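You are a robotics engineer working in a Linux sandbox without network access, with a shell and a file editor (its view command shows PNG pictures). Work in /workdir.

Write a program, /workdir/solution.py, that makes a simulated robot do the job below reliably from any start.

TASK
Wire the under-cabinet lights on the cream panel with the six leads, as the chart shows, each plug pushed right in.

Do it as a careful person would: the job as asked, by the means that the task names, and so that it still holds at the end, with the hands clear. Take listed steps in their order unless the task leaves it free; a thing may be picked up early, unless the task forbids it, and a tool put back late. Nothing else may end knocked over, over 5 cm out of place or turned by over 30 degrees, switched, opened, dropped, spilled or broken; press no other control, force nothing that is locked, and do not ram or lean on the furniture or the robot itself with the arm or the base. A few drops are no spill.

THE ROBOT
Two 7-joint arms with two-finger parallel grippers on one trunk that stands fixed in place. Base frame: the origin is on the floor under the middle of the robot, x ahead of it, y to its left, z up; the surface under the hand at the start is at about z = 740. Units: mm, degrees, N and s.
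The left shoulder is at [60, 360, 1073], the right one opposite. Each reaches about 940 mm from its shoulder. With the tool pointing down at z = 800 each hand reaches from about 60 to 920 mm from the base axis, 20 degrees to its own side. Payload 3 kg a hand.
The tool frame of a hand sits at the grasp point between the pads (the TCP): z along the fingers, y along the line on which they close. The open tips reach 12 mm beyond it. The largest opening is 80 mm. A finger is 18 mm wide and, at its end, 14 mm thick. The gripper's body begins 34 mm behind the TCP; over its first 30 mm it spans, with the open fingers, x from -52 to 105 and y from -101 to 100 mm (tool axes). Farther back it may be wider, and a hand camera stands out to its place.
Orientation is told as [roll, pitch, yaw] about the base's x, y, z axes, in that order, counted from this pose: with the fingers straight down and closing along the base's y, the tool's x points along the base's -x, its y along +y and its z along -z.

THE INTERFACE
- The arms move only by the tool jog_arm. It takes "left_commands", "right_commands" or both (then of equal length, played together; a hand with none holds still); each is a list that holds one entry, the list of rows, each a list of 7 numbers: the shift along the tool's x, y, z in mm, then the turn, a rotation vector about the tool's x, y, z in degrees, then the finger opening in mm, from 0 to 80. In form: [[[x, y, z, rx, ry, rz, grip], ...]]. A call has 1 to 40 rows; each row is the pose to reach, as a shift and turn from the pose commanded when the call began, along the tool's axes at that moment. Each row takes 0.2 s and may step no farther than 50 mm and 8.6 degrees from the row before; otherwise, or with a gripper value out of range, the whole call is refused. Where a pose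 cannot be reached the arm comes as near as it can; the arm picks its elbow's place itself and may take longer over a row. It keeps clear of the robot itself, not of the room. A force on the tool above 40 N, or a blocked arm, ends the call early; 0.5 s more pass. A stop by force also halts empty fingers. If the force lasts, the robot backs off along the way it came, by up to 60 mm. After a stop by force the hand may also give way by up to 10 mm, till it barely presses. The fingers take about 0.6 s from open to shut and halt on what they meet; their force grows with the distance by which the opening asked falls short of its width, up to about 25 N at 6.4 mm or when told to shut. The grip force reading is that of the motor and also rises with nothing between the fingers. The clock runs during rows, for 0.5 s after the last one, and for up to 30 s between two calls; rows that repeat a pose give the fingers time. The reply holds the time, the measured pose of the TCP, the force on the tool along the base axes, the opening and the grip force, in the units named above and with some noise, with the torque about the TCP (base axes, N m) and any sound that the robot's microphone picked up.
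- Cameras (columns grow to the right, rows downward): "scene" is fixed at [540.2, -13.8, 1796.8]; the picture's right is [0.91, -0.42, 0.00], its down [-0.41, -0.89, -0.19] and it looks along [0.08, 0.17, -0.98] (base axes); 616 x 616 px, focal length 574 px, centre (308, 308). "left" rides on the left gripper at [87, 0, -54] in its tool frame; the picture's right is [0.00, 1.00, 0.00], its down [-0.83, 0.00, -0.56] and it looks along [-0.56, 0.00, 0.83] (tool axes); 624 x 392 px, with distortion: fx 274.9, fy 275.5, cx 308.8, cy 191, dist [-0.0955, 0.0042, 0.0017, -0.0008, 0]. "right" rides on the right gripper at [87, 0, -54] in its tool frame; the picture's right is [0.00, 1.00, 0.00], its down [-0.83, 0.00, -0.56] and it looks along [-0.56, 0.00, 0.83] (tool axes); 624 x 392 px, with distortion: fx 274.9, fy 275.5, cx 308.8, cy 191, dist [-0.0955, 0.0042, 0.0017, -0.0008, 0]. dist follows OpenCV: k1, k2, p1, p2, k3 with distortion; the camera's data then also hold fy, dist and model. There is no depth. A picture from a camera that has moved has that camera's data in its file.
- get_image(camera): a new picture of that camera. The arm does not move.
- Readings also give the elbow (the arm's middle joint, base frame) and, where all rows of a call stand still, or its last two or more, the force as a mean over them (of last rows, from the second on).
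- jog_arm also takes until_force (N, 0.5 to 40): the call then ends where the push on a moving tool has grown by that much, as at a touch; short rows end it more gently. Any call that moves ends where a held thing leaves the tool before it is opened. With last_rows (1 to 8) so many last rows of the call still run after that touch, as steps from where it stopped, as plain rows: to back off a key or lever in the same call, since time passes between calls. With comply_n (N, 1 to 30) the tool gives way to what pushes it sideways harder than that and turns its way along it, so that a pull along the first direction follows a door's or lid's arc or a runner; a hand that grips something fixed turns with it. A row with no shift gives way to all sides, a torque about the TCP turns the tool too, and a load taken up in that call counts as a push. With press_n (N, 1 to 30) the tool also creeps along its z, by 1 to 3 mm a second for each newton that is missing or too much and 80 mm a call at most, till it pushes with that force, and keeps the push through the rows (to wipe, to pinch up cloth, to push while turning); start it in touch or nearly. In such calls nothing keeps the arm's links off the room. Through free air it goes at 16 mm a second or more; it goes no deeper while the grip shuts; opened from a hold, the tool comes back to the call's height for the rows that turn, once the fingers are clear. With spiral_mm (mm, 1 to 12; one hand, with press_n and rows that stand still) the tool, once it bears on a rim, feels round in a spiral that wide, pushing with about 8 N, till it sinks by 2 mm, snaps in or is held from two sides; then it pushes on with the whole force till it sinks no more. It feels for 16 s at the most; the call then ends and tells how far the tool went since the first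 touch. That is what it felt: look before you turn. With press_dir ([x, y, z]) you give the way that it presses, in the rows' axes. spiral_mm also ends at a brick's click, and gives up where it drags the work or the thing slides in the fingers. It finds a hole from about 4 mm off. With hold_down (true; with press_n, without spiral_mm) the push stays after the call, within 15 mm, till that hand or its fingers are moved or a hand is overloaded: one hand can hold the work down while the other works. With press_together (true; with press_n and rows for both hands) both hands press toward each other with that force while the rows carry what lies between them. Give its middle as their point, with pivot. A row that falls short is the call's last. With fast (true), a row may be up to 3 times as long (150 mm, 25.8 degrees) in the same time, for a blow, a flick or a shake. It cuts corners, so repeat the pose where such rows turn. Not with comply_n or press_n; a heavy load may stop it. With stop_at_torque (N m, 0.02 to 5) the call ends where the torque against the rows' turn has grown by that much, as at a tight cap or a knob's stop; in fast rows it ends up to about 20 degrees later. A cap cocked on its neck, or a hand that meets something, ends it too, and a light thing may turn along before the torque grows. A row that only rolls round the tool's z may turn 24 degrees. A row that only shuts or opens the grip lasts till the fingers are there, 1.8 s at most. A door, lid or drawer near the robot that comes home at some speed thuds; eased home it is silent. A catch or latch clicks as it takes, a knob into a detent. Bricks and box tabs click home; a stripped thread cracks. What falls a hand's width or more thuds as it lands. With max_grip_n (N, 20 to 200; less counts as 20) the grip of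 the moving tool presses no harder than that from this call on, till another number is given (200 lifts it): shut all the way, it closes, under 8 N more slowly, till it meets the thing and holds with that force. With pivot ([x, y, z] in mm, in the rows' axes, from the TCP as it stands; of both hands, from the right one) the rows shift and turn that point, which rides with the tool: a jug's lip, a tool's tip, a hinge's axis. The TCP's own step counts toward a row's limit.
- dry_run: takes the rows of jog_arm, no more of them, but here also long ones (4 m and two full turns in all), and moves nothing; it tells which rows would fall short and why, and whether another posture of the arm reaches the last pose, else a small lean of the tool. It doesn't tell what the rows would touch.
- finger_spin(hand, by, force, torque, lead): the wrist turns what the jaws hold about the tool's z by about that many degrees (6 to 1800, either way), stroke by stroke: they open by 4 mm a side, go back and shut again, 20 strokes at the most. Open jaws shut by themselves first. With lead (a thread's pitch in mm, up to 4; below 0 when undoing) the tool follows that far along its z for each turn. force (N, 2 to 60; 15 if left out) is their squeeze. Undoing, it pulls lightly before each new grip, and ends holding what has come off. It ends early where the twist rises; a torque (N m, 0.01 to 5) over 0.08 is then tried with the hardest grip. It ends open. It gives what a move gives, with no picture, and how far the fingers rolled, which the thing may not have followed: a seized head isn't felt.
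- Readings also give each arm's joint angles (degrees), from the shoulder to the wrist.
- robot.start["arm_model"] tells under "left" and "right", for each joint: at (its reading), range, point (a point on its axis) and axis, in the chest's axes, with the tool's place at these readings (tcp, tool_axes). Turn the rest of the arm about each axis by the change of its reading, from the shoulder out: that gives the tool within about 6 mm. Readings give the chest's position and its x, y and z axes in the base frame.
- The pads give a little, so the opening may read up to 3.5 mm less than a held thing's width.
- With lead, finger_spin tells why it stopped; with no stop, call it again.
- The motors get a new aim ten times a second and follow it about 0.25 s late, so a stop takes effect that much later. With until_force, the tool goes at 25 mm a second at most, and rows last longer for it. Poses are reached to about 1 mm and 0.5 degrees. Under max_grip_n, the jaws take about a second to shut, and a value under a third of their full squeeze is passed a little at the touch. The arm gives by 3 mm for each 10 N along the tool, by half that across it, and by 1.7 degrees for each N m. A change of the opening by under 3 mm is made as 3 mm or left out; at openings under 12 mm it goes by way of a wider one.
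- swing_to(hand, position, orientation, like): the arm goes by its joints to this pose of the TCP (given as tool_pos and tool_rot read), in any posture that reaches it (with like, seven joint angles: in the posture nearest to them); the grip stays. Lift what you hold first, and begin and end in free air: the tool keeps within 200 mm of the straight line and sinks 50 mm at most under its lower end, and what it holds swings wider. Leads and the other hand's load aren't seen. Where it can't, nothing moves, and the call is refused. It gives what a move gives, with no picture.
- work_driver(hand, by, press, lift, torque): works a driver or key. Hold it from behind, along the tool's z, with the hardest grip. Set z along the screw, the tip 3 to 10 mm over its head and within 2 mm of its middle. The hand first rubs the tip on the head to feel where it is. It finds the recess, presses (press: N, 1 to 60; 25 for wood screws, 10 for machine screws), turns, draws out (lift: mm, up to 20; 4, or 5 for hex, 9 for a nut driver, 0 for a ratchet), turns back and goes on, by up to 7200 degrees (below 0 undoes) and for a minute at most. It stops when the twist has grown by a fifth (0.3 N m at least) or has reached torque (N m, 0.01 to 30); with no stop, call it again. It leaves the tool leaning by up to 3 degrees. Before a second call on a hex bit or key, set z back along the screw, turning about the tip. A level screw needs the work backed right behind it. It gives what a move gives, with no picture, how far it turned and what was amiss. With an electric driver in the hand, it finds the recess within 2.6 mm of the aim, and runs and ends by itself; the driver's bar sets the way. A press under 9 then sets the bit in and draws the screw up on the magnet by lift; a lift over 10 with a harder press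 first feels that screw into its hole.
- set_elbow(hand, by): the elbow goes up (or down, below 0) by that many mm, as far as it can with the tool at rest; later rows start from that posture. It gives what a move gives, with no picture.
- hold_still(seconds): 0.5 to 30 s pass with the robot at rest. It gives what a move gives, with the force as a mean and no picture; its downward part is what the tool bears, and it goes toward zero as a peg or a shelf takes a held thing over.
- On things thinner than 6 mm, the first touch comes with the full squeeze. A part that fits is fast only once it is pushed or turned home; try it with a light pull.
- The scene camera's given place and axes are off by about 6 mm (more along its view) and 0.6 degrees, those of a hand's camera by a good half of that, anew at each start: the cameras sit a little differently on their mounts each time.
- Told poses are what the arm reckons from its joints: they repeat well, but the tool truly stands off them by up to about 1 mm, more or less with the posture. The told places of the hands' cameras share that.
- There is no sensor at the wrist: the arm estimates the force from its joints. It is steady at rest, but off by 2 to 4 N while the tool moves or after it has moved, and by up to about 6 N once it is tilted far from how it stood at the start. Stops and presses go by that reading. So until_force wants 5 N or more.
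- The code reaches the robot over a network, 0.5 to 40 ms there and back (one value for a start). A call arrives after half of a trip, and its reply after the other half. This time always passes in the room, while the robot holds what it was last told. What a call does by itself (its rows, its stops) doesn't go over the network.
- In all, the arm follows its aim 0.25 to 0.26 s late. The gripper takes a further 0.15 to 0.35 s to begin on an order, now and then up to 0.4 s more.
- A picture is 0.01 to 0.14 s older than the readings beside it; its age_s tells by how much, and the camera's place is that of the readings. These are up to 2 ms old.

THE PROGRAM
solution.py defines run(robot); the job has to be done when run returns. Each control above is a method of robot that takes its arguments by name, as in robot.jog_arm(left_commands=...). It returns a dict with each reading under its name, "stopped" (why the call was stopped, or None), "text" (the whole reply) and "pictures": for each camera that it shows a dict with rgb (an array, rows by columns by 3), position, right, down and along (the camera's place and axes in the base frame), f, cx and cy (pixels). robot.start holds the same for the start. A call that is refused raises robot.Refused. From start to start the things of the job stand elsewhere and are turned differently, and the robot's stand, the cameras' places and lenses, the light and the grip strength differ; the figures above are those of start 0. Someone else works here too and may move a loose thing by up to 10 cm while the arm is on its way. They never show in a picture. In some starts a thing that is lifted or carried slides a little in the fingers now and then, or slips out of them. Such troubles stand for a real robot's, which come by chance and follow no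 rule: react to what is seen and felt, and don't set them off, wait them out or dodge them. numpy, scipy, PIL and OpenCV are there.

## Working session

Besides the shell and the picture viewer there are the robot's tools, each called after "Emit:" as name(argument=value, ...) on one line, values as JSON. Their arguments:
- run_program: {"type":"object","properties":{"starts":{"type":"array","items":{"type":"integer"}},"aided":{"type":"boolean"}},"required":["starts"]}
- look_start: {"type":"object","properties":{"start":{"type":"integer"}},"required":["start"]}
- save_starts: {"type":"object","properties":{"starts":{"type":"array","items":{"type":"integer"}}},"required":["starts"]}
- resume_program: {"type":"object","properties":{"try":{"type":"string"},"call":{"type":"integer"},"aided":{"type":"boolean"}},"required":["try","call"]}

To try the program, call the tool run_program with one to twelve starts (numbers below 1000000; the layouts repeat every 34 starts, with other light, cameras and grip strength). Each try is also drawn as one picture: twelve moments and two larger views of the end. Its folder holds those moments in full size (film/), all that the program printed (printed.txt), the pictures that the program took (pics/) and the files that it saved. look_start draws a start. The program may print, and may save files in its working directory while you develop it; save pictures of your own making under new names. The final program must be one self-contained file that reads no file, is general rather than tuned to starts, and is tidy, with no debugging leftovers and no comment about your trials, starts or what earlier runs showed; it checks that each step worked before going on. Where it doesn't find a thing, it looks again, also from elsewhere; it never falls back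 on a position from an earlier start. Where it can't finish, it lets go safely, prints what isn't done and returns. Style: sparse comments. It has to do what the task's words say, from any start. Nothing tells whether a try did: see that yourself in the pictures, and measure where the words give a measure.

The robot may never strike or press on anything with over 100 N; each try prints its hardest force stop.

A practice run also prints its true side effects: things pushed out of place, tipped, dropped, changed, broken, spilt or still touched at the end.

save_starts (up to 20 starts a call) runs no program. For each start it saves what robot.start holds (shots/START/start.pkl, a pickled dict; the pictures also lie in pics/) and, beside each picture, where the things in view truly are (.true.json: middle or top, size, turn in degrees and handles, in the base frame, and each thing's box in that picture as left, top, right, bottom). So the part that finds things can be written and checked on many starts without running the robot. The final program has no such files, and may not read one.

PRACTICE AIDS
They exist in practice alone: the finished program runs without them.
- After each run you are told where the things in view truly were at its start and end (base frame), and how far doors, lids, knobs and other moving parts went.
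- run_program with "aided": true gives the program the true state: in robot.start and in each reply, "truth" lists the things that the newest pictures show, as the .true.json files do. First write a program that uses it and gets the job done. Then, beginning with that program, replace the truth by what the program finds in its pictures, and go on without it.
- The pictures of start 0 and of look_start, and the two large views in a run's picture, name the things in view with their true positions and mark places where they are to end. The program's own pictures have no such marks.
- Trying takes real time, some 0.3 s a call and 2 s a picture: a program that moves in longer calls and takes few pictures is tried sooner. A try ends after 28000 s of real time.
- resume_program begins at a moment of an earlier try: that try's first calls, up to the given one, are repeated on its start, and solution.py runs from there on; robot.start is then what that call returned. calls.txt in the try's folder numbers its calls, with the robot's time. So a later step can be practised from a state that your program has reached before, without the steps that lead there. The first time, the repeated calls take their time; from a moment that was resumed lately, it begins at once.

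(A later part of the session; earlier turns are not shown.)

```bash
cd /workdir && cat src/2_vision.py src/4_plan.py
```

```text
class View:
    """A picture with its camera; `mount` corrects the told place of the camera."""

    def __init__(self, picture, mount=np.zeros(6)):
        self.rgb = picture["rgb"].astype(np.float32)
        self.told = Frame(picture["position"], np.column_stack([picture[k] for k in ("right", "down", "along")]))
        self.eye = self.told.nudged(mount)
        self.focal = np.array([picture["f"], picture.get("fy", picture["f"])])
        self.centre = np.array([picture["cx"], picture["cy"]])
        self.dist = np.array(picture.get("dist", np.zeros(5)), float)

    def project(self, points, eye=None):
        p = (eye or self.eye).local(points)
        x, y = (np.clip(p[..., i] / np.maximum(p[..., 2], 1), -1.6, 1.6) for i in (0, 1))
        k1, k2, p1, p2, k3 = self.dist
        r = x * x + y * y
        s = 1 + r * (k1 + r * (k2 + r * k3))
        bent = [x * s + 2 * p1 * x * y + p2 * (r + 2 * x * x), y * s + p1 * (r + 2 * y * y) + 2 * p2 * x * y]
        return np.stack(bent, -1) * self.focal + self.centre

    def rays(self, pixels):
        flat = cv2.undistortPoints(((pixels - self.centre) / self.focal)[:, None], np.eye(3), self.dist)[:, 0]
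        return unit(np.column_stack([flat, np.ones(len(flat))])) @ self.eye.axes.T

    def sample(self, image, points):
        uv = self.project(points).astype(np.float32)
        return cv2.remap(image, uv[..., 0], uv[..., 1], cv2.INTER_LINEAR)

    def shows(self, points, margin=8):
        """Inside the picture, and above the rows that the fingers fill."""
        uv = self.project(points)
        limit = [self.rgb.shape[1] - margin, self.centre[1] + 0.24 * self.focal[1]]
        return (uv > margin).all(-1) & (uv < limit).all(-1)

    def tint(self, colour):
        """About 0 on wood, lit or shaded, and about 1 on a lead of this colour."""
        r, g, b = cv2.GaussianBlur(self.rgb, (0, 0), 0.5).transpose(2, 0, 1)
        wood = (r > 1.08 * g) & (r < 1.7 * g) & (g > 1.15 * b) & (g < 2.2 * b) & (r > 25)
        if wood.sum() < 500:
            return np.zeros_like(r)
        level = np.median(r[wood])
        if colour == "red":
            return (r - np.median(r[wood] / g[wood]) * g) / (0.6 * level)
        return (b - np.median(b[wood] / r[wood]) * r) / (0.5 * level)


def grid(frame, xs, ys, z=0.0):
    """Points of a level plane of the frame; rows follow xs, columns ys."""
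    x, y = np.meshgrid(xs, ys, indexing="ij")
    return frame.place(np.stack([x, y, np.full_like(x, z, dtype=float)], -1))


def find_panels(view):
    """Rough frames that the panel may have, from its yellow splitter and blue dimmer; the likeliest first."""
    points = grid(Frame([0, 0, TABLE_Z - TABLE], np.eye(3)), np.arange(300, 1100, 2), np.arange(-700, 800, 2))
    r, g, b = np.log(view.sample(cv2.GaussianBlur(view.rgb, (0, 0), 1), points) + 4).transpose(2, 0, 1)
    lit, sallow = g > np.log(40), 2.4 * g - 1.4 * r - b
    if not lit.any():
        return []
    yellow = lit & (sallow > np.median(sallow[lit]) + 0.11) & (r > g)
    blue = lit & (b - r > 0.11) & (b - r < 0.8) & (b > g)
    blobs = []
    for mask, long in ((yellow, 160), (blue, 130)):
        mask = cv2.morphologyEx(mask.astype(np.uint8), cv2.MORPH_CLOSE, np.ones((5, 5)))
        mask = cv2.morphologyEx(mask, cv2.MORPH_OPEN, np.ones((7, 7)))
        rects = [cv2.minAreaRect(c) for c in cv2.findContours(mask, cv2.RETR_EXTERNAL, cv2.CHAIN_APPROX_SIMPLE)[0]]
        blobs.append([points[round(v), round(u)] for (u, v), size, _ in rects
                      if -25 < 2 * max(size) - long < 60 and 35 < 2 * min(size) < 115])
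    apart, frames = DIMMER_MIDDLE[1] - SPLITTER_MIDDLE[1], []
    for splitter, dimmer in sorted(itertools.product(*blobs), key=lambda pair: abs(length(pair[1] - pair[0]) - apart)):
        angle = bearing(dimmer - splitter) - 90
        if abs(length(dimmer - splitter) - apart) < 25 and abs(angle) < 45:
            axes = turn(UP * angle)
            frames.append(Frame((splitter + dimmer) / 2 - axes @ [0, SPLITTER_MIDDLE[1] + apart / 2, 0], axes))
    return frames


def find_hole(view, panel, name, gate, farthest=270):
    """Pixel of a socket's mouth within `gate` of where the panel's frame puts it, or None."""
    spot = Frame(socket_at(panel, name), panel.axes)
    sight = view.eye.origin - spot.origin
    if length(sight) > farthest or sight[2] < 0.3 * length(sight) or not view.shows(spot.origin):
        return None
    half, cell = np.array(HOLE[COLOUR[name]]) / 2, 0.25
    reach = np.ceil((half + 3) / cell)
    inner = grid(Frame(np.zeros(3), np.eye(3)), *(np.arange(-n, n + 1) * cell for n in reach))[..., :2]
    edge = box_distance(inner, half) if COLOUR[name] == "white" else length(inner) - half[0]
    shape = np.tanh(edge / 0.7).astype(np.float32)
    slack = int(gate / cell)
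    patch = view.sample(view.rgb.max(2), grid(spot, *(np.arange(-n - slack, n + slack + 1) * cell for n in reach)))
    match = cv2.matchTemplate(patch, shape, cv2.TM_CCOEFF_NORMED)
    i, j = np.unravel_index(match.argmax(), match.shape)
    under = patch[i:i + shape.shape[0], j:j + shape.shape[1]]
    if match[i, j] < 0.8 or not 0 < min(i, j) <= max(i, j) < 2 * slack or under[edge < -1].mean() > 0.8 * under[edge > 1.5].mean():
        return None
    peak = [k + (a - c) / (2 * (a - 2 * b + c)) for k, (a, b, c) in ((i, match[i - 1:i + 2, j]), (j, match[i, j - 1:j + 2]))]
    return view.project(spot.place([*((np.array(peak) - slack) * cell), 0]))


def fit_panel(views, panel, mount, gates, panel_slack, mount_slack):
    """Fits the panel (x, y, z, turn) and the camera's mount to the sockets in view."""
    x, errors = np.zeros(10), np.zeros((0, 2))

    def unpack(x):
        return panel.nudged([*x[:3], 0, 0, x[3]]), mount + x[4:]

    def misses(x):
        frame, fix = unpack(x)
        eyes = {view: view.told.nudged(fix) for view in views}
        return np.array([view.project(socket_at(frame, name), eyes[view]) - uv for view, name, uv in seen])

    for gate in gates:
        frame, fix = unpack(x)
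        for view in views:
            view.eye = view.told.nudged(fix)
        seen = [(view, name, find_hole(view, frame, name, gate)) for view in views for name in SOCKETS]
        seen = [s for s in seen if s[2] is not None]
        if not seen:
            return panel, mount, []
        slack = np.r_[panel_slack, mount_slack]
        x = slack * least_squares(lambda w: np.r_[softened(misses(w * slack).ravel() / 0.3), w], x / slack).x
        errors = length(misses(x))
    return *unpack(x), [name for (_, name, _), e in zip(seen, errors) if e < 1.5]


def softened(residuals):
    """Residuals whose squares grow only as the logarithm, so that outliers count little."""
    return np.sign(residuals) * np.sqrt(4 * np.log1p(residuals ** 2 / 4))


def plug_distance(points):
    """Signed distance to the body and its strain relief, in the plug's frame."""
    body = box_distance(points, BODY - ROUND) - ROUND
    back = -points[..., 0] - BODY[0]
    relief = np.maximum(length(points[..., 1:]) - 3.5 + back / 8, np.abs(back - 3) - 5)
    return np.minimum(body, relief)


def outline(view, plug, colour):
    """Rays through the edges that the lead's colour has around the plug."""
    corners = view.project(plug.place(list(itertools.product((-27, 20), (-13, 13), (-14, 14)))))
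    low = np.maximum(corners.min(0), 0).astype(int)
    high = np.minimum(corners.max(0), view.rgb.shape[1::-1]).astype(int)
    if (high - low).min() < 8:
        return np.zeros((0, 3))
    crop = cv2.resize(view.tint(colour)[low[1]:high[1], low[0]:high[0]], None, fx=4, fy=4, interpolation=cv2.INTER_CUBIC)
    disc = cv2.getStructuringElement(cv2.MORPH_ELLIPSE, (17, 17))
    top, bottom = cv2.dilate(crop, disc), cv2.erode(crop, disc)
    contours = cv2.findContours((crop > (top + bottom) / 2).astype(np.uint8), cv2.RETR_LIST, cv2.CHAIN_APPROX_NONE)[0]
    u, v = np.concatenate([np.zeros((0, 2), int), *(c[::4, 0] for c in contours)]).T
    sharp = (top[v, u] > 0.35) & (bottom[v, u] < 0.5 * top[v, u])
    sharp &= (np.minimum(u, v) > 0) & (u < crop.shape[1] - 1) & (v < crop.shape[0] - 1)
    pixels = (np.column_stack([u, v])[sharp] + 0.5) / 4 - 0.5 + low
    return view.rays(pixels) if len(pixels) else np.zeros((0, 3))


def fit_plug(views, plug, colour, slack, gates=(5, 2.5, 1.2)):
    """Fits the plug's shape to its outlines. Returns its frame and the worst view's share of matched outline."""
    rays = [outline(view, plug, colour) for view in views]
    eyes = np.concatenate([np.tile(view.eye.origin, (len(r), 1)) for view, r in zip(views, rays)])
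    owner = np.concatenate([np.full(len(r), i) for i, r in enumerate(rays)])
    rays, slack, w = np.concatenate(rays), np.asarray(slack, float), np.zeros(6)
    if len(rays) < 20:
        return plug, 0.0

    def grazes(frame):
        """Where each ray comes nearest to the plug, and how near."""
        depth = ((frame.origin - eyes) * rays).sum(1)[:, None] + np.arange(-20, 20, 0.7)
        points = eyes[:, None] + depth[..., None] * rays[:, None]
        gaps = plug_distance(frame.local(points))
        return points[np.arange(len(rays)), gaps.argmin(1)], gaps.min(1)

    for gate in np.repeat(gates, 2):
        frame = plug.nudged(w * slack)
        points, gaps = grazes(frame)
        x, across = frame.local(points)[:, 0], length(frame.local(points)[:, 1:])
        used = (np.abs(gaps) < gate) & (x > -20) & ((x < 12) | (across > 4.5))
        if used.sum() < 20:
            return plug, 0.0
        normals = np.stack([plug_distance(frame.local(points[used] + d)) - plug_distance(frame.local(points[used] - d))
                            for d in 0.7 * np.eye(3)], -1)
        normals = unit(normals - rays[used] * (normals * rays[used]).sum(1, keepdims=True) + 1e-9) @ frame.axes
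        slopes = -np.column_stack([normals, np.radians(np.cross(frame.local(points[used]), normals))]) * slack
        weights = 1 / (0.3 * gate) / np.hypot(1, gaps[used] / (0.3 * gate))
        w = w + np.linalg.lstsq(np.r_[slopes * weights[:, None], np.eye(6)], np.r_[-gaps[used] * weights, -w], rcond=None)[0]
    frame = plug.nudged(w * slack)
    points, gaps = grazes(frame)
    on_body = (np.abs(gaps) < 0.6) & (np.abs(frame.local(points)[:, 0]) < 12)
    return frame, min((on_body & (owner == i)).sum() / (0.85 * 48 * view.focal[0] / length(view.eye.origin - frame.origin))
                      for i, view in enumerate(views))


def panel_colour(views, panel):
    """The colour of the panel's bare middle strip, as a reference for white."""
    points = grid(panel, np.arange(-46, -36, 2), np.arange(-170, 340, 4), PANEL_TOP)
    return np.median(np.concatenate([view.sample(view.rgb, points)[view.shows(points)] for view in views]), 0)


def hidden_by_panel(view, panel):
    mask = np.zeros(view.rgb.shape[:2], np.uint8)
    for x0, x1, y0, y1, top in BLOCKS:
        cuts = np.linspace(y0 - 1.5, y1 + 1.5, 2 + int((y1 - y0) / 60))
        for ys in zip(cuts, cuts[1:]):
            uv = view.project(panel.place(list(itertools.product((x0 - 1.5, x1 + 1.5), ys, (max(top - 24, BOARD), top)))))
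            cv2.fillConvexPoly(mask, cv2.convexHull(uv.round().astype(np.int32)), 1)
    return mask


def spot_plugs(view, panel, white):
    """Colours and rough frames of the plugs that lie beside the panel."""
    middle = panel.local(view.eye.origin + 230 * view.eye.axes[:, 2])
    points = grid(panel, np.arange(-330, 160.0), middle[1] + np.arange(-330, 330.0), BOARD + BODY[2])
    sight = view.eye.origin - points
    good = view.shows(points) & (sight[..., 2] > 0.6 * length(sight))
    beside = view.sample(hidden_by_panel(view, panel), points) == 0
    r, g, b = view.sample(cv2.GaussianBlur(view.rgb, (0, 0), 0.6) / white.astype(np.float32), points).transpose(2, 0, 1)
    angles, found = np.arange(0, 360, 4), []
    spokes = np.array([heading(a)[:2] for a in angles])[:, None] * np.arange(14, 37)[:, None]
    for colour, mask in (("red", (r > 1.75 * g + 0.03)), ("white", (b > 0.85 * r + 0.01) & beside)):
        mask = (mask & good).astype(np.uint8)
        bodies = cv2.morphologyEx(mask, cv2.MORPH_OPEN, cv2.getStructuringElement(cv2.MORPH_ELLIPSE, (9, 9)))
        count, labels, stats, centres = cv2.connectedComponentsWithStats(bodies)
        soft = cv2.GaussianBlur(mask.astype(np.float32), (0, 0), 1.5)
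        for k in range(1, count):
            j, i, wide, tall, area = stats[k]
            near = np.s_[max(i - 4, 0):i + tall + 4, max(j - 4, 0):j + wide + 4]
            if not 200 < area < 1000 or max(wide, tall) > 52 or not good[near].all():
                continue
            at = (centres[k][::-1] + spokes).astype(np.float32)
            cord = cv2.remap(soft, at[..., 1], at[..., 0], cv2.INTER_LINEAR).mean(1)
            if cord.max() < 0.35:
                continue
            shade = np.percentile(r[labels == k], 80) / np.percentile(r[near][mask[near] == 0], 60)
            origin = points[round(centres[k][1]), round(centres[k][0])]
            found.append(("grey" if colour == "white" and shade < 1.53 else colour,
                          Frame(origin, panel.axes @ turn(UP * (angles[cord.argmax()] + 180)))))
    return found


def shell(outline_xz, y0, y1, pitch=7):
    """Points on the sides of a prism of the tool's frame."""
    corners = np.array(outline_xz, float)
    ring = np.concatenate([np.linspace(a, b, 2 + int(length(b - a) / pitch))[:-1] for a, b in zip(corners, np.roll(corners, -1, 0))])
    return np.array([(x, y, z) for x, z in ring for y in np.linspace(y0, y1, 2 + int(abs(y1 - y0) / pitch))])


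PALM = np.concatenate([
    shell([(-23, -35), (23, -35), (31, -60), (31, -95), (-31, -95), (-31, -60)], -101, 101, 10),
    shell([(-52, -45), (-30, -45), (-30, -83), (-52, -83)], -18, 18),
    shell([(97, -47), (108, -67), (90, -81), (28, -100), (28, -88), (77, -61)], -12, 12),
    shell([(-45, -100), (45, -100), (45, -170), (-45, -170)], -35, 35, 14),
])


def hand_points(opening):
    finger = np.concatenate([shell([(-9, 12), (9, 12), (9, -8), (-9, -8)], 0, 14, 6),
                             shell([(-9, -8), (9, -8), (10, -35), (-10, -35)], 8, 26, 9)]) + [0, opening / 2, 0]
    return np.concatenate([PALM, finger, finger * [1, -1, 1]])


def clearance(tool, opening, boxes):
    """Least gap between the hand and the boxes; the fingertips may come nearer than the rest."""
    local = hand_points(opening)
    points, bonus = tool.place(local), 3.0 * (local[:, 2] > 0)
    near = [(frame, half) for frame, half in boxes if box_distance(frame.local(tool.origin), half) < 190]
    return min([20, *((box_distance(frame.local(points), half) + bonus).min() for frame, half in near)])


@dataclass
class Grasp:
    angle: float  # between the fingers and the plug's nose
    back: float  # of the TCP behind the body's front face
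    skew: float = 0  # of the hand against the plug, which the pads turn square
    flip: bool = False  # the camera on the cord's side

    @property
    def opening(self):
        return OPEN + abs(self.skew) / 4

    def tool(self, plug):
        nose = turn(UP * self.skew) @ plug.axes[:, 0]
        up = unit(UP - nose * nose[2])
        c, s = heading(self.angle)[:2]
        x, z = (s * nose + c * up) * (-1 if self.flip else 1), c * nose - s * up
        height = 12 * s + 9 * abs(c) - (3 if is_flat(plug) else 4)
        return Frame(plug.origin + (BODY[0] - self.back) * nose + height * up, np.column_stack([x, np.cross(z, x), z]))


def is_flat(plug):
    return abs(plug.axes[2, 1]) > abs(plug.axes[2, 2])


def resting(point, yaw, flat, floor):
    """The frame of a plug that lies on a level surface."""
    return Frame([*point[:2], floor + BODY[1 if flat else 2]], turn(UP * yaw) @ turn([90 * flat, 0, 0]))


def squeezed(tool, plug, flat):
    """The plug's frame in the tool's, once the pads have centred and squared it."""
    hold = tool.inverse() @ plug
    nose, across = unit(hold.axes[:, 0] * [1, 0, 1]), np.array([0.0, 1.0, 0.0])
    side = np.cross(across, nose) if flat else across
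    return Frame(hold.origin * [1, 0, 1], np.column_stack([nose, side, np.cross(nose, side)]))


def seated(hold, mouth, lean):
    """The tool's frame with the held plug home in a socket, leaning toward the bearing `lean`."""
    nose, across = hold.axes[:, 0], np.array([0.0, 1.0, 0.0])
    toward = unit(np.cross(across, nose))
    axes = np.column_stack([-UP, heading(lean), np.cross(-UP, heading(lean))]) @ np.array([nose, toward, np.cross(nose, toward)])
    return Frame(mouth - axes @ hold.place([BODY[0], 0, 0]), axes)


@dataclass(eq=False)
class Plug:
    colour: str
    frame: Frame
    mate: "Plug" = None
    socket: str = None
    laid: tuple = ()  # places where it has been put down
```

```bash
cd /workdir && cat wrap.py build.sh ed.py lg.sh show.py pm.py; ls runs | tail -30
```

```text
# ---- practice wrapper ----
import pickle, sys, time, traceback
np.set_printoptions(suppress=True, precision=1, linewidth=250)
_log = open("log.txt", "w"); _ev = []; _st = {"n": 0, "t": 0, "truth": {}, "t0": time.time()}
def LOG(*a):
    print(f"[{_st['n']} {_st['t']:.0f}s]", *a, file=_log, flush=True)
def _d(p):
    n = p.axes[:, 0]; side = unit(np.cross(UP, n) + 1e-9)
    return f"{p.origin} yaw {bearing(n):.1f} el {np.degrees(np.arcsin(np.clip(n[2],-1,1))):.1f} roll {np.degrees(np.arctan2(p.axes[:,1]@np.cross(n,side),p.axes[:,1]@side)):.1f}"
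def _h(p):
    return f"{p.origin} ang {np.degrees(np.arctan2(p.axes[0,0],p.axes[2,0])):.1f}"
class _Proxy:
    def __init__(s, r):
        s.r = r; s.start = r.start; s.Refused = r.Refused; s.last = r.start
    def __getattr__(s, name):
        def call(**kw):
            out = getattr(s.r, name)(**kw); _st["n"] += 1
            if name == "get_image":
                pic = out["pictures"][kw["camera"]]; pic["n"] = _st["n"]
                _ev.append(("pic", _st["n"], kw["camera"], {k: v for k, v in s.last.items() if k not in ("pictures", "text", "truth", "arm_model")}, out.get("truth")))
                LOG("PIC", kw["camera"])
            elif name == "dry_run":
                LOG("DRY", {k: v for k, v in out.items() if k != "pictures"})
            else:
                s.last = out; _st["t"] = out["time_s"]
                h = kw.get("hand") or ("left" if "left_commands" in kw else "right")
                rows = kw.get(h + "_commands", [[]])[0]
                LOG("  ", name[:3], h[0], len(rows), {k: v for k, v in kw.items() if "comm" not in k and k != "press_dir"} or "", out[h + "_tool_pos"], out[h + "_tool_rot"], "F", out[h + "_contact_force"], "o", out[h + "_opening"],
                    "q", np.round(out[h + "_joint angles"]).astype(int).tolist(), (out["stopped"] or "")[:90], out.get("heard", ""), out.get(f"the {h} tool went since the first touch", ""))
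            return out
        return call
def _trace(owner, name, show):
    f = owner[name] if isinstance(owner, dict) else getattr(owner, name)
    def g(*a, **k):
        t = time.process_time(); out = f(*a, **k)
        LOG(name, show(a, out), f"({time.process_time()-t:.1f})")
        return out
    owner.__setitem__(name, g) if isinstance(owner, dict) else setattr(owner, name, g)
_vi = View.__init__
def _view(s, picture, *a):
    _vi(s, picture, *a); s.n = picture.get("n", 0)
View.__init__ = _view
def _fp(a, o):
    _ev.append(("fit", [v.n for v in a[0]], a[2], (a[1].origin, a[1].axes), (o[0].origin, o[0].axes), o[1]))
    return f"{[v.n for v in a[0]]} {a[2]} {_d(o[0])} q {o[1]:.2f}"
def _pp(a, o):
    _ev.append(("panel", [v.n for v in a[0]], (o[0].origin.copy(), o[0].axes), o[1]))
    return f"{o[0].origin} {bearing(o[0].axes[:,0]):.2f} {np.round(o[1],2).tolist()} {len(o[2])} {o[2] if len(o[2])<8 else ''}"
def _ch(a, o):
    _ev.append(("hold", _st["n"], a[2].colour, (a[3].origin, a[3].axes)))
    return f"{_h(a[3])} -> {a[3].local(o.origin)}"
_trace(globals(), "fit_plug", _fp)
_trace(globals(), "fit_panel", _pp)
_trace(Job, "check_hold", _ch)
_trace(Job, "refine", lambda a, o: f"{a[2]} {_d(o[0])} q {o[1]:.2f}")
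_trace(Job, "locate", lambda a, o: f"{o.side} {_d(a[2].frame)}")
_trace(Job, "plan_move", lambda a, o: f"{o[0]:.1f} {_d(o[2]) if o[1] else None} {o[1]}")
_trace(Job, "push_home", lambda a, o: f"{o} off {a[1].tool.origin - a[2].origin}")
_trace(Job, "drag", lambda a, o: _d(a[2].frame))
_pu = Job.push
def _push(s, hand, seat, limit, until_snap=False):
    o = _pu(s, hand, seat, limit, until_snap)
    if not until_snap: LOG("HEIGHT", hand.tool.origin - seat.origin, hand.read("contact_force"), hand.read("opening"), hand.heard)
    return o
Job.push = _push
_trace(Job, "press", lambda a, o: o)
_trace(Job, "inspect", lambda a, o: set(ORDER) - a[0].filled())
_trace(Job, "find_leads", lambda a, o: " | ".join(f"{p.colour} {p.frame.origin[:2]}" for p in a[0].plugs))
_bg = Job.best_grasp
def _best(s, hand, frame, grasps, obstacles, **k):
    o = _bg(s, hand, frame, grasps, obstacles, **k)
    if sys._getframe(1).f_code.co_name == "attempt": LOG("PLAN", f"{o[0]:.1f}", o[1], "seat", [round(float(g[0]), 1) for g in grasps[:1]])
    return o
Job.best_grasp = _best
_ins = Job.insert
def _insert(s, hand, plug, hold, socket, bias):
    cost, lean = s.best_lean(hand, plug, hold, socket, s.obstacles(plug))
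    LOG("INSERT", socket, "lean", round(lean), round(cost, 1)); n0 = _st["n"]
    try: _ins(s, hand, plug, hold, socket, bias)
    except Trouble: hand.look(); raise
    off = plug.frame.place([13, 0, 0]) - socket_at(s.panel, socket)
    LOG("DONE", socket, "lean/side/z", np.array([off @ heading(lean), off @ heading(lean + 90), off[2]]), f"real {time.time()-_st['t0']:.0f}")
    _ev.append(("done", n0, _st["n"], socket, (hold.origin, hold.axes)))
    if SCENES: s.robot.get_image(camera="scene")
Job.insert = _insert
SCENES = False
_con = Job.connect
def _connect(s, socket):
    LOG("==== CONNECT", socket); _con(s, socket)
    if socket not in s.filled(): print("FAILED", socket); raise KeyboardInterrupt
Job.connect = _connect
_wk = Job.work
def _work(s):
    try: _wk(s)
    except Exception: LOG(traceback.format_exc()); raise
Job.work = _work
_ti = Trouble.__init__
def _trouble(s, m): _ti(s, m); LOG("TROUBLE", m)
Trouble.__init__ = _trouble
_run = run
def run(robot):
    try:
        _run(_Proxy(robot))
    except KeyboardInterrupt: pass
    except Exception:
        LOG(traceback.format_exc()); print(traceback.format_exc()[-600:])
    pickle.dump(_ev, open("ev.pkl", "wb"))
cd /workdir; cat src/[0-9]*.py > solution.py; [ "$1" = final ] || cat wrap.py >> solution.py; python3 -c "import solution" ; rm -f log.txt
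def sub(f,a,b):
    s=open(f).read(); assert s.count(a)==1,(f,a,s.count(a)); open(f,'w').write(s.replace(a,b))
def between(f,a,b,new):
    s=open(f).read(); i=s.index(a); j=s.index(b,i); open(f,'w').write(s[:i]+new+s[j:])
J='/workdir/src/5_job.py'; H='/workdir/src/3_hand.py'; P='/workdir/src/4_plan.py'; V='/workdir/src/2_vision.py'; K='/workdir/src/1_head.py'; W='/workdir/wrap.py'
# sh lg.sh run [from to]  : brief log, or full log between two calls
if [ -n "$2" ]; then awk -v a=$2 -v b=$3 '{n=substr($1,2)+0; if(n>=a&&n<=b) print}' runs/$1/log.txt | grep -v "fit_plug\|PLAN\|PIC" | sed 's/stopped in row/STOP/; s/ (left hand)//; s/ (right hand)//; s/ q \[[^]]*\]//; s/  */ /g' | cut -c1-${W:-170}
else grep "^\[" runs/$1/log.txt | grep -v "   jog\|PIC\|fit_plug\|refine\|   swi\|check_hold\|push_home True\|fit_panel\|CONNECT\|find_leads" | awk '/PLAN/{if(p)next;p=1;print;next}{p=0;print}' | sed 's/Grasp(angle=//; s/, flip=False)//; s/ el -*0.0 roll -*0.0//; s/  */ /g' | cut -c1-150; fi
"""python3 show.py run 'SOCKET' : log of the insertions at that socket"""
import sys,re
on=False
for l in open(f'runs/{sys.argv[1]}/log.txt'):
    if f' INSERT {sys.argv[2]} ' in l: on=1; print(l.strip())
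    if on==1 and "'until_force': 7" in l: on=2
    if on==1 and 'check_hold' in l: print(l.strip())
    if on==2 and not re.search('PIC|fit_p',l):
        l=re.sub(r' q \[[^]]*\]','',l); l=re.sub(r'stopped in row \d+ \(\w+ hand\): ','',l); l=re.sub(r'the force on the tool changed.*?; the c? ?','TOUCH ',l); l=re.sub(r'it sank and bears.*?the comm?','SANK',l)
        l=re.sub(r"\{'press_n': 15, 'spiral_mm': 4\}",'SPIRAL',l); l=re.sub(r"\{'until_force': (\d+)\}",r'U\1',l)
        print(re.sub(' +',' ',l.strip()).replace(' jog',''))
    if on and (' DONE ' in l or 'TROUBLE' in l): on=False
"""python3 pm.py run cols scale n1 n2 ... : montage of pictures by call number"""
import sys,re,glob,cv2,os
from mont import mont
def pics(run):
    ns=[int(l[1:].split()[0]) for l in open(f'{run}/log.txt') if '] PIC ' in l]
    fs=sorted([f for f in glob.glob(f'{run}/pics/*.png')],key=lambda f:int(os.path.basename(f).split('_')[0]))
    fs=fs[len(fs)-len(ns):]
    return dict(zip(ns,fs))
if __name__=='__main__':
    run='runs/'+sys.argv[1]; m=pics(run); ims=[]
    ns=sys.argv[4:]
    if ns==['scene']: ns=[n for n in m if 'scene' in m[n]]
    for n in ns:
        im=cv2.imread(m[int(n)]); cv2.putText(im,str(n),(3,14),0,0.5,(0,255,0),1); ims.append(im)
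    mont(ims,'v/a.png',int(sys.argv[2]),float(sys.argv[3]))
024_start1
025_start1
025_start14
025_start15
025_start16
025_start17
025_start18
025_start19
025_start20
025_start21
025_start23
025_start5
025_start7
026_start16
027_start20
028_start15
029_start2
030_start1
031_start15
031_start20
031_start24
031_start25
031_start26
031_start27
031_start28
031_start29
031_start30
031_start31
031_start32
031_start33
```

```bash
cd /workdir && python3 show.py 031_start15 "DIMMER OUT"; sh lg.sh 031_start15 | grep -n "DIMMER OUT" 
```

```text
[368 567s] INSERT DIMMER OUT lean 165 2.7
[369 567s] check_hold [-3.2  0.  14. ] ang 40.9 -> [-2.7 -0.  -0.3] (0.0)
[376 580s] l 14 U7 [805.9, 224.8, 803.7] [-0.1, -41.0, -15.2] F [0.7, -1.9, 1.8] o 15.1 TOUCH
[377 597s] l 5 SPIRAL [805.6, 226.3, 799.0] [-0.1, -41.1, -18.5] F [-9.8, -4.6, 9.0] o 15.1 [-0.1, 1.6, -4.8]
[378 598s] l 4 [806.3, 225.2, 798.6] [0.0, -41.2, -15.2] F [-8.7, -4.2, 9.7] o 15.1
[379 600s] l 4 [806.5, 225.2, 798.5] [0.0, -41.5, -15.2] F [-11.2, -5.8, 16.0] o 15.1
[380 601s] l 4 [806.9, 224.9, 798.4] [0.1, -41.8, -15.2] F [-9.7, -5.2, 20.2] o 15.1
[381 602s] l 3 [807.6, 224.8, 797.8] [0.2, -42.0, -15.2] F [-10.2, -5.2, 23.3] o 15.1
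[382 603s] l 3 [807.7, 224.8, 797.5] [0.2, -42.2, -15.2] F [-9.2, -6.2, 26.1] o 15.1
[383 604s] l 3 [807.8, 224.8, 797.3] [0.3, -42.3, -15.2] F [-10.7, -6.3, 27.9] o 15.1
[384 605s] l 2 [808.1, 224.5, 797.0] [0.3, -42.0, -15.4] F [-11.6, -6.0, 30.0] o 15.1
[385 606s] l 2 [808.1, 224.6, 796.9] [0.4, -42.1, -15.4] F [-11.9, -5.6, 31.3] o 15.1
[386 608s] l 7 [806.2, 225.6, 796.4] [0.0, -42.4, -15.0] F [1.4, -9.3, 12.9] o 15.1
[387 609s] l 4 [806.0, 225.7, 796.3] [0.0, -42.7, -15.1] F [-0.9, -9.7, 19.2] o 15.1
[388 611s] l 4 [805.9, 225.8, 796.1] [0.1, -42.9, -15.1] F [-3.2, -9.7, 23.5] o 15.1
[389 612s] l 3 [805.6, 225.8, 794.6] [0.1, -42.9, -15.1] F [-8.5, -8.3, 26.2] o 15.1
[390 613s] l 3 [805.7, 225.8, 794.1] [0.2, -42.9, -15.1] F [-8.6, -8.2, 26.9] o 15.1
[391 614s] l 3 [805.6, 225.8, 792.9] [0.1, -42.9, -15.0] F [-8.8, -7.5, 28.9] o 15.1
[392 615s] l 2 [805.6, 225.8, 792.9] [0.1, -42.9, -15.0] F [-9.3, -7.4, 31.4] o 15.1
[393 617s] l 8 [808.7, 225.7, 793.0] [0.1, -38.3, -15.4] F [-18.5, -2.4, 16.9] o 15.1
[394 618s] l 3 [808.8, 225.7, 793.0] [0.1, -38.4, -15.4] F [-20.1, -2.5, 21.6] o 15.1
[395 619s] l 2 [808.9, 225.7, 793.0] [0.2, -38.5, -15.5] F [-17.8, -2.2, 22.7] o 15.1
[396 620s] l 3 [809.0, 225.7, 792.9] [0.2, -38.6, -15.5] F [-19.2, -2.2, 25.6] o 15.1
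[397 621s] l 2 [809.1, 225.7, 792.9] [0.3, -38.7, -15.5] F [-20.1, -2.3, 27.0] o 15.1
[398 622s] l 2 [809.1, 225.6, 792.9] [0.3, -38.8, -15.5] F [-20.9, -2.2, 28.5] o 15.1
[399 624s] l 8 [805.8, 227.0, 792.7] [0.1, -43.0, -15.2] F [9.2, -8.9, 13.3] o 15.1
[400 626s] l 4 [805.7, 227.0, 792.7] [0.1, -43.1, -15.3] F [7.6, -8.9, 18.4] o 15.1
[401 627s] l 4 [805.6, 227.0, 792.7] [0.1, -43.3, -15.2] F [6.1, -8.9, 23.4] o 15.1
[402 628s] l 3 [805.6, 227.1, 792.6] [0.1, -43.4, -15.2] F [4.5, -8.9, 28.6] o 15.1
[403 629s] l 2 [805.6, 227.1, 792.6] [0.1, -43.4, -15.2] F [3.9, -8.7, 30.0] o 15.1
[404 630s] l 2 [805.5, 227.1, 792.6] [0.2, -43.5, -15.3] F [3.2, -8.8, 31.6] o 15.1
[405 632s] l 10 [813.9, 226.6, 793.2] [0.3, -35.8, -15.0] F [-12.2, -1.4, 15.7] o 15.1
[406 633s] l 1 [813.9, 226.7, 793.2] [0.3, -36.1, -15.2] F [-13.6, -4.1, 10.6] o 15.1
[406 633s] push_home False off [ 9.5 2.1 -4.5] (0.2)
[407 634s] l 2 [814.0, 226.7, 793.2] [0.2, -36.0, -15.1] F [-12.3, -3.9, 7.2] o 15.1
[408 636s] l 14 U7 [813.9, 226.7, 793.3] [0.1, -35.5, -14.9] F [-2.9, -2.5, 0.9] o 15.1 TOUCH
[409 637s] l 2 [813.9, 226.5, 792.8] [-0.2, -35.2, -14.8] F [-2.6, -3.7, 3.6] o 26.1
[410 639s] l 8 [816.8, 226.4, 824.6] [-0.1, -40.7, -14.9] F [-1.4, -3.0, -1.2] o 26.1
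[411 641s] l 3 [816.8, 226.5, 824.6] [-0.1, -40.7, -14.9] F [-1.4, -3.0, -1.3] o 8.4
[412 643s] l 9 U8 [817.1, 226.5, 817.4] [-0.1, -40.7, -14.9] F [-2.9, -1.3, 1.5] o 8.1 TOUCH
[413 645s] l 4 [817.3, 226.1, 817.1] [-0.2, -40.9, -14.9] F [-3.9, -2.1, 7.1] o 8.4
[414 646s] l 4 [817.6, 225.3, 816.7] [-0.2, -41.2, -14.9] F [-5.0, -1.9, 12.8] o 8.4
[415 647s] l 4 [817.8, 225.0, 816.5] [-0.1, -41.4, -14.9] F [-6.8, -2.1, 17.5] o 8.4
[416 648s] l 4 [817.9, 225.0, 816.3] [-0.1, -41.7, -15.1] F [-9.8, -2.1, 23.7] o 8.4
[417 650s] l 3 [817.9, 224.9, 816.3] [-0.1, -41.9, -15.1] F [-9.8, -2.3, 26.9] o 8.4
[418 651s] l 3 [818.0, 224.8, 816.2] [0.0, -42.0, -15.2] F [-11.0, -2.2, 30.2] o 8.4
[418 651s] HEIGHT [ 1.1 -1.1 -3.7] [-11. -2.2 30.2] 8.4
[419 653s] l 9 [818.2, 224.9, 818.4] [-0.3, -41.8, -14.8] F [-0.3, -2.7, 0.9] o 8.4
[420 654s] l 2 [818.2, 224.9, 818.4] [-0.3, -41.8, -14.8] F [-0.4, -2.7, 0.9] o 22.3
[420 654s] press False (0.1)
[421 655s] l 3 [795.8, 231.1, 843.9] [-0.3, -41.9, -14.7] F [1.0, -3.6, -0.5] o 22.3
[422 656s] l 3 [795.4, 231.0, 947.9] [-0.4, -41.7, -14.7] F [-0.4, -2.7, -0.6] o 22.3
[422 656s] DONE DIMMER OUT lean/side/z [-5.6 -4.5 -5.4] real 1343
57:[368 567s] INSERT DIMMER OUT lean 165 2.7
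61:[422 656s] DONE DIMMER OUT lean/side/z [-5.6 -4.5 -5.4] real 1343
```

```bash
cd /workdir && for r in runs/031_*; do echo $r; grep -h "INSERT\|push_home\|TROUBLE" $r/log.txt | awk '/INSERT/{s=$0} /push_home False/{print s; print}' | cut -c1-120; done; grep -c "SPIRAL\|spiral_mm" runs/031_*/log.txt
```

```text
runs/031_start15
[368 567s] INSERT DIMMER OUT lean 165 2.7
[406 633s] push_home False off [ 9.5  2.1 -4.5] (0.2)
runs/031_start20
runs/031_start24
[83 133s] INSERT SPLITTER B lean 90 2.4
[121 200s] push_home False off [-1.9  7.5 -3.9] (0.2)
[169 265s] INSERT BRASS PUCK lean 270 10.3
[196 314s] push_home False off [ 4.  -1.4 -9.7] (0.2)
runs/031_start25
[134 210s] INSERT BRASS PUCK lean 270 4.4
[182 274s] push_home False off [ 0.9 -5.1  3.8] (0.3)
[202 307s] INSERT BRASS PUCK lean 270 5.1
[238 374s] push_home False off [  3.4 -11.7   4.1] (0.2)
runs/031_start26
runs/031_start27
runs/031_start28
runs/031_start29
[85 139s] INSERT SPLITTER B lean 90 2.2
[130 213s] push_home False off [-0.7  5.3 -6.1] (0.3)
runs/031_start30
runs/031_start31
runs/031_start32
runs/031_start33
runs/031_start15/log.txt:10
runs/031_start20/log.txt:12
runs/031_start24/log.txt:11
runs/031_start25/log.txt:13
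runs/031_start26/log.txt:12
runs/031_start27/log.txt:12
runs/031_start28/log.txt:12
runs/031_start29/log.txt:11
runs/031_start30/log.txt:11
runs/031_start31/log.txt:12
runs/031_start32/log.txt:11
runs/031_start33/log.txt:10
```

```bash
cd /workdir && python3 show.py 031_start24 "SPLITTER B"; python3 show.py 031_start24 "BRASS PUCK"
```

```text
[83 133s] INSERT SPLITTER B lean 90 2.4
[84 133s] check_hold [-3.2 -0.  12.6] ang 41.2 -> [ 0.6  0.1 -0. ] (0.1)
[91 145s] l 14 U7 [815.5, 65.0, 806.1] [-0.3, -41.2, -90.1] F [3.8, 0.8, 1.1] o 11.2 TOUCH
[92 162s] l 5 SPIRAL [812.7, 67.7, 803.2] [0.6, -42.3, -89.3] F [5.5, -7.9, 8.3] o 11.2 [-2.6, 2.6, -2.8]
[93 163s] l 3 [813.0, 68.2, 802.9] [0.0, -40.9, -90.3] F [5.8, -6.5, 9.9] o 11.2
[94 165s] l 4 [813.0, 68.4, 802.8] [0.0, -41.0, -90.4] F [3.2, -5.8, 15.5] o 11.2
[95 166s] l 4 [813.8, 69.9, 801.9] [-0.1, -41.0, -90.3] F [0.2, -2.0, 21.7] o 11.5
[96 167s] l 4 [813.9, 70.0, 801.9] [0.0, -41.0, -90.3] F [-1.6, -2.8, 26.4] o 11.5
[97 169s] l 3 [814.0, 70.0, 801.9] [0.0, -41.0, -90.4] F [-3.1, -2.5, 30.0] o 11.5
[98 170s] l 2 [814.1, 70.0, 801.8] [0.2, -41.0, -90.4] F [-2.9, -1.8, 33.2] o 11.5
[99 172s] l 6 [814.1, 69.7, 801.9] [0.1, -37.9, -90.2] F [-0.2, 3.2, 15.6] o 11.5
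[100 173s] l 4 [814.1, 69.7, 801.9] [0.0, -37.9, -90.1] F [-3.5, 3.7, 22.5] o 11.5
[101 174s] l 3 [814.3, 69.6, 801.8] [0.1, -38.0, -90.2] F [-5.2, 3.9, 25.6] o 11.5
[102 175s] l 3 [814.3, 69.7, 801.9] [0.1, -38.0, -90.3] F [-6.7, 4.1, 28.8] o 11.5
[103 176s] l 2 [814.3, 69.6, 801.7] [0.3, -38.2, -90.4] F [-6.1, 2.6, 31.9] o 11.5
[104 178s] l 8 [813.5, 70.4, 800.6] [0.1, -41.8, -90.3] F [5.9, -11.4, 15.4] o 11.5
[105 180s] l 4 [813.4, 70.4, 800.6] [0.4, -41.9, -90.5] F [3.5, -10.9, 20.7] o 11.5
[106 181s] l 3 [813.5, 70.5, 800.6] [0.4, -42.0, -90.6] F [1.1, -10.4, 26.0] o 11.5
[107 182s] l 3 [813.5, 70.6, 800.5] [0.5, -42.0, -90.7] F [0.2, -10.2, 27.8] o 11.5
[108 183s] l 2 [813.6, 70.6, 800.5] [0.5, -42.2, -90.7] F [-1.3, -9.8, 31.3] o 11.5
[109 185s] l 8 [813.9, 69.4, 800.0] [0.0, -35.1, -90.1] F [-2.2, 7.4, 14.6] o 11.5
[110 186s] l 4 [814.1, 69.3, 800.0] [0.0, -35.2, -90.1] F [-5.6, 7.9, 21.3] o 11.5
[111 187s] l 3 [814.3, 69.2, 799.9] [0.1, -35.4, -90.1] F [-8.3, 8.4, 26.4] o 11.5
[112 188s] l 3 [814.4, 69.1, 799.8] [0.2, -35.4, -90.2] F [-6.7, 6.7, 27.7] o 11.5
[113 190s] l 3 [814.6, 69.1, 799.5] [0.2, -35.5, -90.3] F [-8.4, 7.0, 31.0] o 11.5
[114 191s] l 2 [814.7, 68.9, 799.0] [0.2, -35.6, -90.3] F [-8.4, 6.7, 31.8] o 11.5
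[115 193s] l 10 [813.2, 71.8, 797.6] [-0.1, -42.2, -90.3] F [6.4, -14.0, 12.7] o 11.5
[116 194s] l 4 [813.1, 71.9, 797.6] [0.0, -42.3, -90.4] F [5.0, -13.2, 17.9] o 11.5
[117 196s] l 3 [813.2, 72.0, 797.5] [0.0, -42.5, -90.5] F [2.6, -12.5, 23.0] o 11.5
[118 197s] l 3 [813.2, 72.1, 797.4] [0.1, -42.6, -90.5] F [1.0, -12.3, 26.4] o 11.5
[119 198s] l 3 [813.3, 72.2, 797.2] [0.1, -42.8, -90.6] F [-0.7, -11.6, 29.6] o 11.5
[120 199s] l 2 [813.1, 72.5, 796.2] [0.1, -42.8, -90.6] F [-1.4, -11.2, 31.2] o 11.5
[121 200s] l 1 [813.0, 72.5, 796.2] [0.2, -42.8, -90.6] F [6.1, -9.3, 10.4] o 11.5
[121 200s] push_home False off [-1.9 7.5 -3.9] (0.2)
[122 201s] l 2 [813.0, 72.5, 796.3] [0.1, -42.8, -90.6] F [5.2, -7.4, 7.0] o 11.5
[123 202s] l 14 U7 [812.6, 72.8, 796.3] [0.0, -42.7, -90.5] F [1.2, 1.2, 2.6] o 11.5 TOUCH
[124 203s] l 2 [812.7, 73.0, 794.2] [0.0, -42.7, -90.5] F [0.8, 0.6, 2.4] o 22.4
[125 206s] l 9 [812.4, 54.8, 824.4] [0.3, -41.2, -90.2] F [1.7, 1.4, 1.8] o 22.4
[126 207s] l 3 [812.2, 54.6, 824.3] [0.3, -41.2, -90.2] F [1.4, 1.1, 1.8] o 8.7
[127 209s] l 9 U8 [812.2, 53.3, 820.4] [0.3, -41.2, -90.2] F [1.9, 0.0, 3.4] o 8.7 TOUCH
[128 210s] l 4 [812.5, 53.4, 820.1] [0.4, -41.4, -90.3] F [0.4, -2.4, 9.9] o 8.7
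[129 212s] l 4 [812.7, 52.7, 819.0] [0.5, -41.5, -90.3] F [0.1, -4.1, 14.2] o 8.7
[130 213s] l 4 [813.3, 51.7, 817.7] [0.7, -41.6, -90.5] F [0.1, -5.2, 18.0] o 9.0
[131 215s] l 4 [813.7, 51.7, 817.6] [0.8, -41.6, -90.5] F [-0.6, -4.0, 23.5] o 9.0
[132 216s] l 3 [813.4, 50.0, 814.9] [0.8, -41.6, -90.5] F [-0.3, -6.6, 23.7] o 9.0 snap
[133 217s] l 3 [813.9, 49.2, 813.9] [0.7, -41.6, -90.4] F [-0.6, -8.2, 25.8] o 9.2
[134 218s] l 3 [814.0, 48.9, 813.4] [0.8, -41.6, -90.5] F [1.2, -9.2, 27.8] o 9.0
[135 219s] l 3 [814.0, 49.2, 813.1] [0.9, -41.6, -90.5] F [1.0, -9.2, 28.7] o 9.0
[136 220s] l 2 [814.1, 48.7, 812.5] [0.9, -41.6, -90.5] F [-0.5, -9.6, 30.8] o 9.0
[136 220s] HEIGHT [ 1.5 -5.5 -7.6] [-0.5 -9.6 30.8] 9.0 snap
[137 222s] l 9 [814.1, 49.3, 815.3] [0.6, -41.4, -90.3] F [1.6, 0.7, 1.4] o 8.7
[138 224s] l 2 [814.1, 49.3, 815.3] [0.6, -41.4, -90.3] F [1.5, 0.6, 1.5] o 21.6
[138 224s] press False (0.1)
[139 225s] l 3 [813.2, 72.4, 841.0] [0.6, -41.4, -90.3] F [1.4, 0.1, 2.1] o 21.6
[140 226s] l 3 [813.9, 72.2, 948.4] [0.7, -41.4, -90.2] F [1.4, 1.1, 2.2] o 21.6
[140 226s] DONE SPLITTER B lean/side/z [ 8.5 2.4 -3.5] real 377
[169 265s] INSERT BRASS PUCK lean 270 10.3
[170 265s] check_hold [ 1.2  0.  15.6] ang 50.0 -> [ 0.7 -0.2 -0. ] (0.1)
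[177 278s] r 14 U7 [811.2, -62.4, 809.8] [0.0, -50.2, 89.6] F [2.3, 0.2, -0.1] o 11.2 TOUCH
[178 295s] r 5 SPIRAL [813.5, -65.5, 805.3] [1.0, -50.5, 90.0] F [-11.3, 3.7, 10.1] o 11.2 [2.1, -2.8, -4.7]
[179 296s] r 2 [813.4, -65.5, 805.3] [0.0, -50.0, 89.8] F [-8.5, 2.6, 9.1] o 11.2
[180 297s] r 4 [813.6, -65.6, 805.2] [0.1, -50.2, 89.8] F [-12.4, 2.0, 16.4] o 11.2
[181 298s] r 4 [814.0, -65.8, 805.0] [0.1, -50.3, 89.7] F [-14.8, 1.7, 22.1] o 11.5
[182 299s] r 3 [814.4, -65.8, 804.9] [0.1, -50.4, 89.6] F [-16.3, 1.6, 26.2] o 11.5
[183 300s] r 2 [814.6, -65.8, 804.8] [0.1, -50.4, 89.6] F [-16.2, 0.4, 27.8] o 11.5
[184 301s] r 2 [814.8, -65.9, 804.7] [0.1, -50.3, 89.6] F [-16.8, 0.4, 29.4] o 11.5
[185 302s] r 2 [814.8, -66.0, 802.9] [0.1, -50.2, 89.6] F [-17.1, -0.1, 29.1] o 11.5
[186 303s] r 2 [814.9, -66.0, 802.9] [0.0, -50.3, 89.7] F [-18.3, -0.1, 32.3] o 11.5
[187 305s] r 6 [815.0, -65.0, 802.8] [-0.1, -46.6, 89.9] F [-11.1, -3.9, 15.8] o 11.5
[188 306s] r 4 [815.2, -64.9, 802.7] [-0.1, -46.6, 89.8] F [-13.7, -4.4, 21.0] o 11.5
[189 307s] r 3 [815.3, -64.9, 802.7] [-0.1, -46.7, 89.8] F [-15.5, -4.5, 24.5] o 11.5
[190 308s] r 3 [815.6, -64.8, 802.3] [-0.1, -46.8, 89.9] F [-17.0, -4.5, 27.2] o 11.5
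[191 309s] r 2 [815.3, -64.5, 798.5] [-0.1, -46.8, 90.0] F [-16.3, -4.4, 24.0] o 11.5
[192 311s] r 3 [815.6, -64.4, 798.4] [-0.3, -46.8, 90.1] F [-15.0, -2.5, 26.2] o 11.5
[193 312s] r 2 [815.6, -64.4, 798.4] [-0.3, -46.8, 90.1] F [-16.0, -2.6, 28.1] o 11.5
[194 312s] r 2 [815.7, -64.4, 798.2] [-0.4, -46.9, 90.2] F [-16.5, -2.7, 29.6] o 11.5
[195 314s] r 2 [815.7, -64.3, 793.8] [0.2, -46.4, 89.9] F [0.4, -0.3, 2.8] o 11.5 the force on the tool passed its limit at 47 N (the reading
[196 314s] r 1 [815.6, -64.3, 793.8] [0.1, -46.4, 89.9] F [1.1, 0.1, 2.6] o 11.5
[196 314s] push_home False off [ 4. -1.4 -9.7] (0.2)
[197 315s] r 2 [815.6, -64.3, 793.8] [0.2, -46.4, 89.9] F [2.4, -0.3, -2.4] o 11.5
[198 317s] r 14 U7 [815.3, -64.1, 793.8] [0.3, -46.1, 89.7] F [0.6, -1.0, -5.3] o 11.5 TOUCH
[199 318s] r 2 [815.5, -64.2, 793.4] [-0.3, -46.4, 90.2] F [2.2, -0.5, -1.0] o 22.4
[200 320s] r 8 [815.4, -54.1, 824.8] [-0.4, -50.1, 90.0] F [1.2, 0.0, -1.6] o 22.4
[201 321s] r 3 [815.4, -54.1, 824.8] [-0.4, -50.1, 90.0] F [1.2, -0.2, -1.6] o 9.0
[202 323s] r 9 U8 [816.0, -54.4, 821.8] [-0.3, -50.1, 90.0] F [1.5, -0.4, 0.1] o 9.0 TOUCH
[203 324s] r 4 [816.0, -54.4, 821.4] [-0.5, -50.2, 90.1] F [0.6, 0.0, 6.4] o 9.0
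[204 326s] r 4 [816.5, -53.7, 820.6] [-0.6, -50.3, 90.2] F [0.1, -0.1, 11.8] o 9.0
[205 327s] r 4 [816.5, -53.1, 818.4] [-0.7, -50.4, 90.3] F [0.0, 0.4, 15.7] o 9.0 snap
[206 328s] r 4 [816.6, -53.1, 818.3] [-0.7, -50.5, 90.4] F [-3.0, -0.9, 22.6] o 9.0
[207 330s] r 3 [816.5, -53.2, 818.2] [-0.8, -50.6, 90.5] F [-4.6, -1.0, 28.1] o 9.0
[208 331s] r 3 [816.7, -53.2, 818.0] [-0.8, -50.7, 90.4] F [-2.7, 1.0, 30.1] o 9.8
[208 331s] HEIGHT [ 1.4 0.8 -1.4] [-2.7 1. 30.1] 9.8 snap
[209 333s] r 8 [816.6, -53.7, 820.3] [-1.6, -50.9, 91.1] F [3.7, -0.4, -1.7] o 9.0
[210 335s] r 2 [816.6, -53.7, 820.3] [-1.0, -50.6, 90.6] F [3.5, -0.4, -2.1] o 22.1
[210 335s] press True (0.1)
[211 336s] r 3 [816.2, -80.5, 842.4] [-0.7, -51.1, 90.3] F [2.0, 0.4, -2.5] o 22.1
[212 337s] r 3 [816.1, -81.2, 947.2] [-0.9, -50.9, 90.3] F [2.2, -1.8, -1.5] o 22.1
[212 337s] DONE BRASS PUCK lean/side/z [ 4.1 3.5 -10.4] real 653
```

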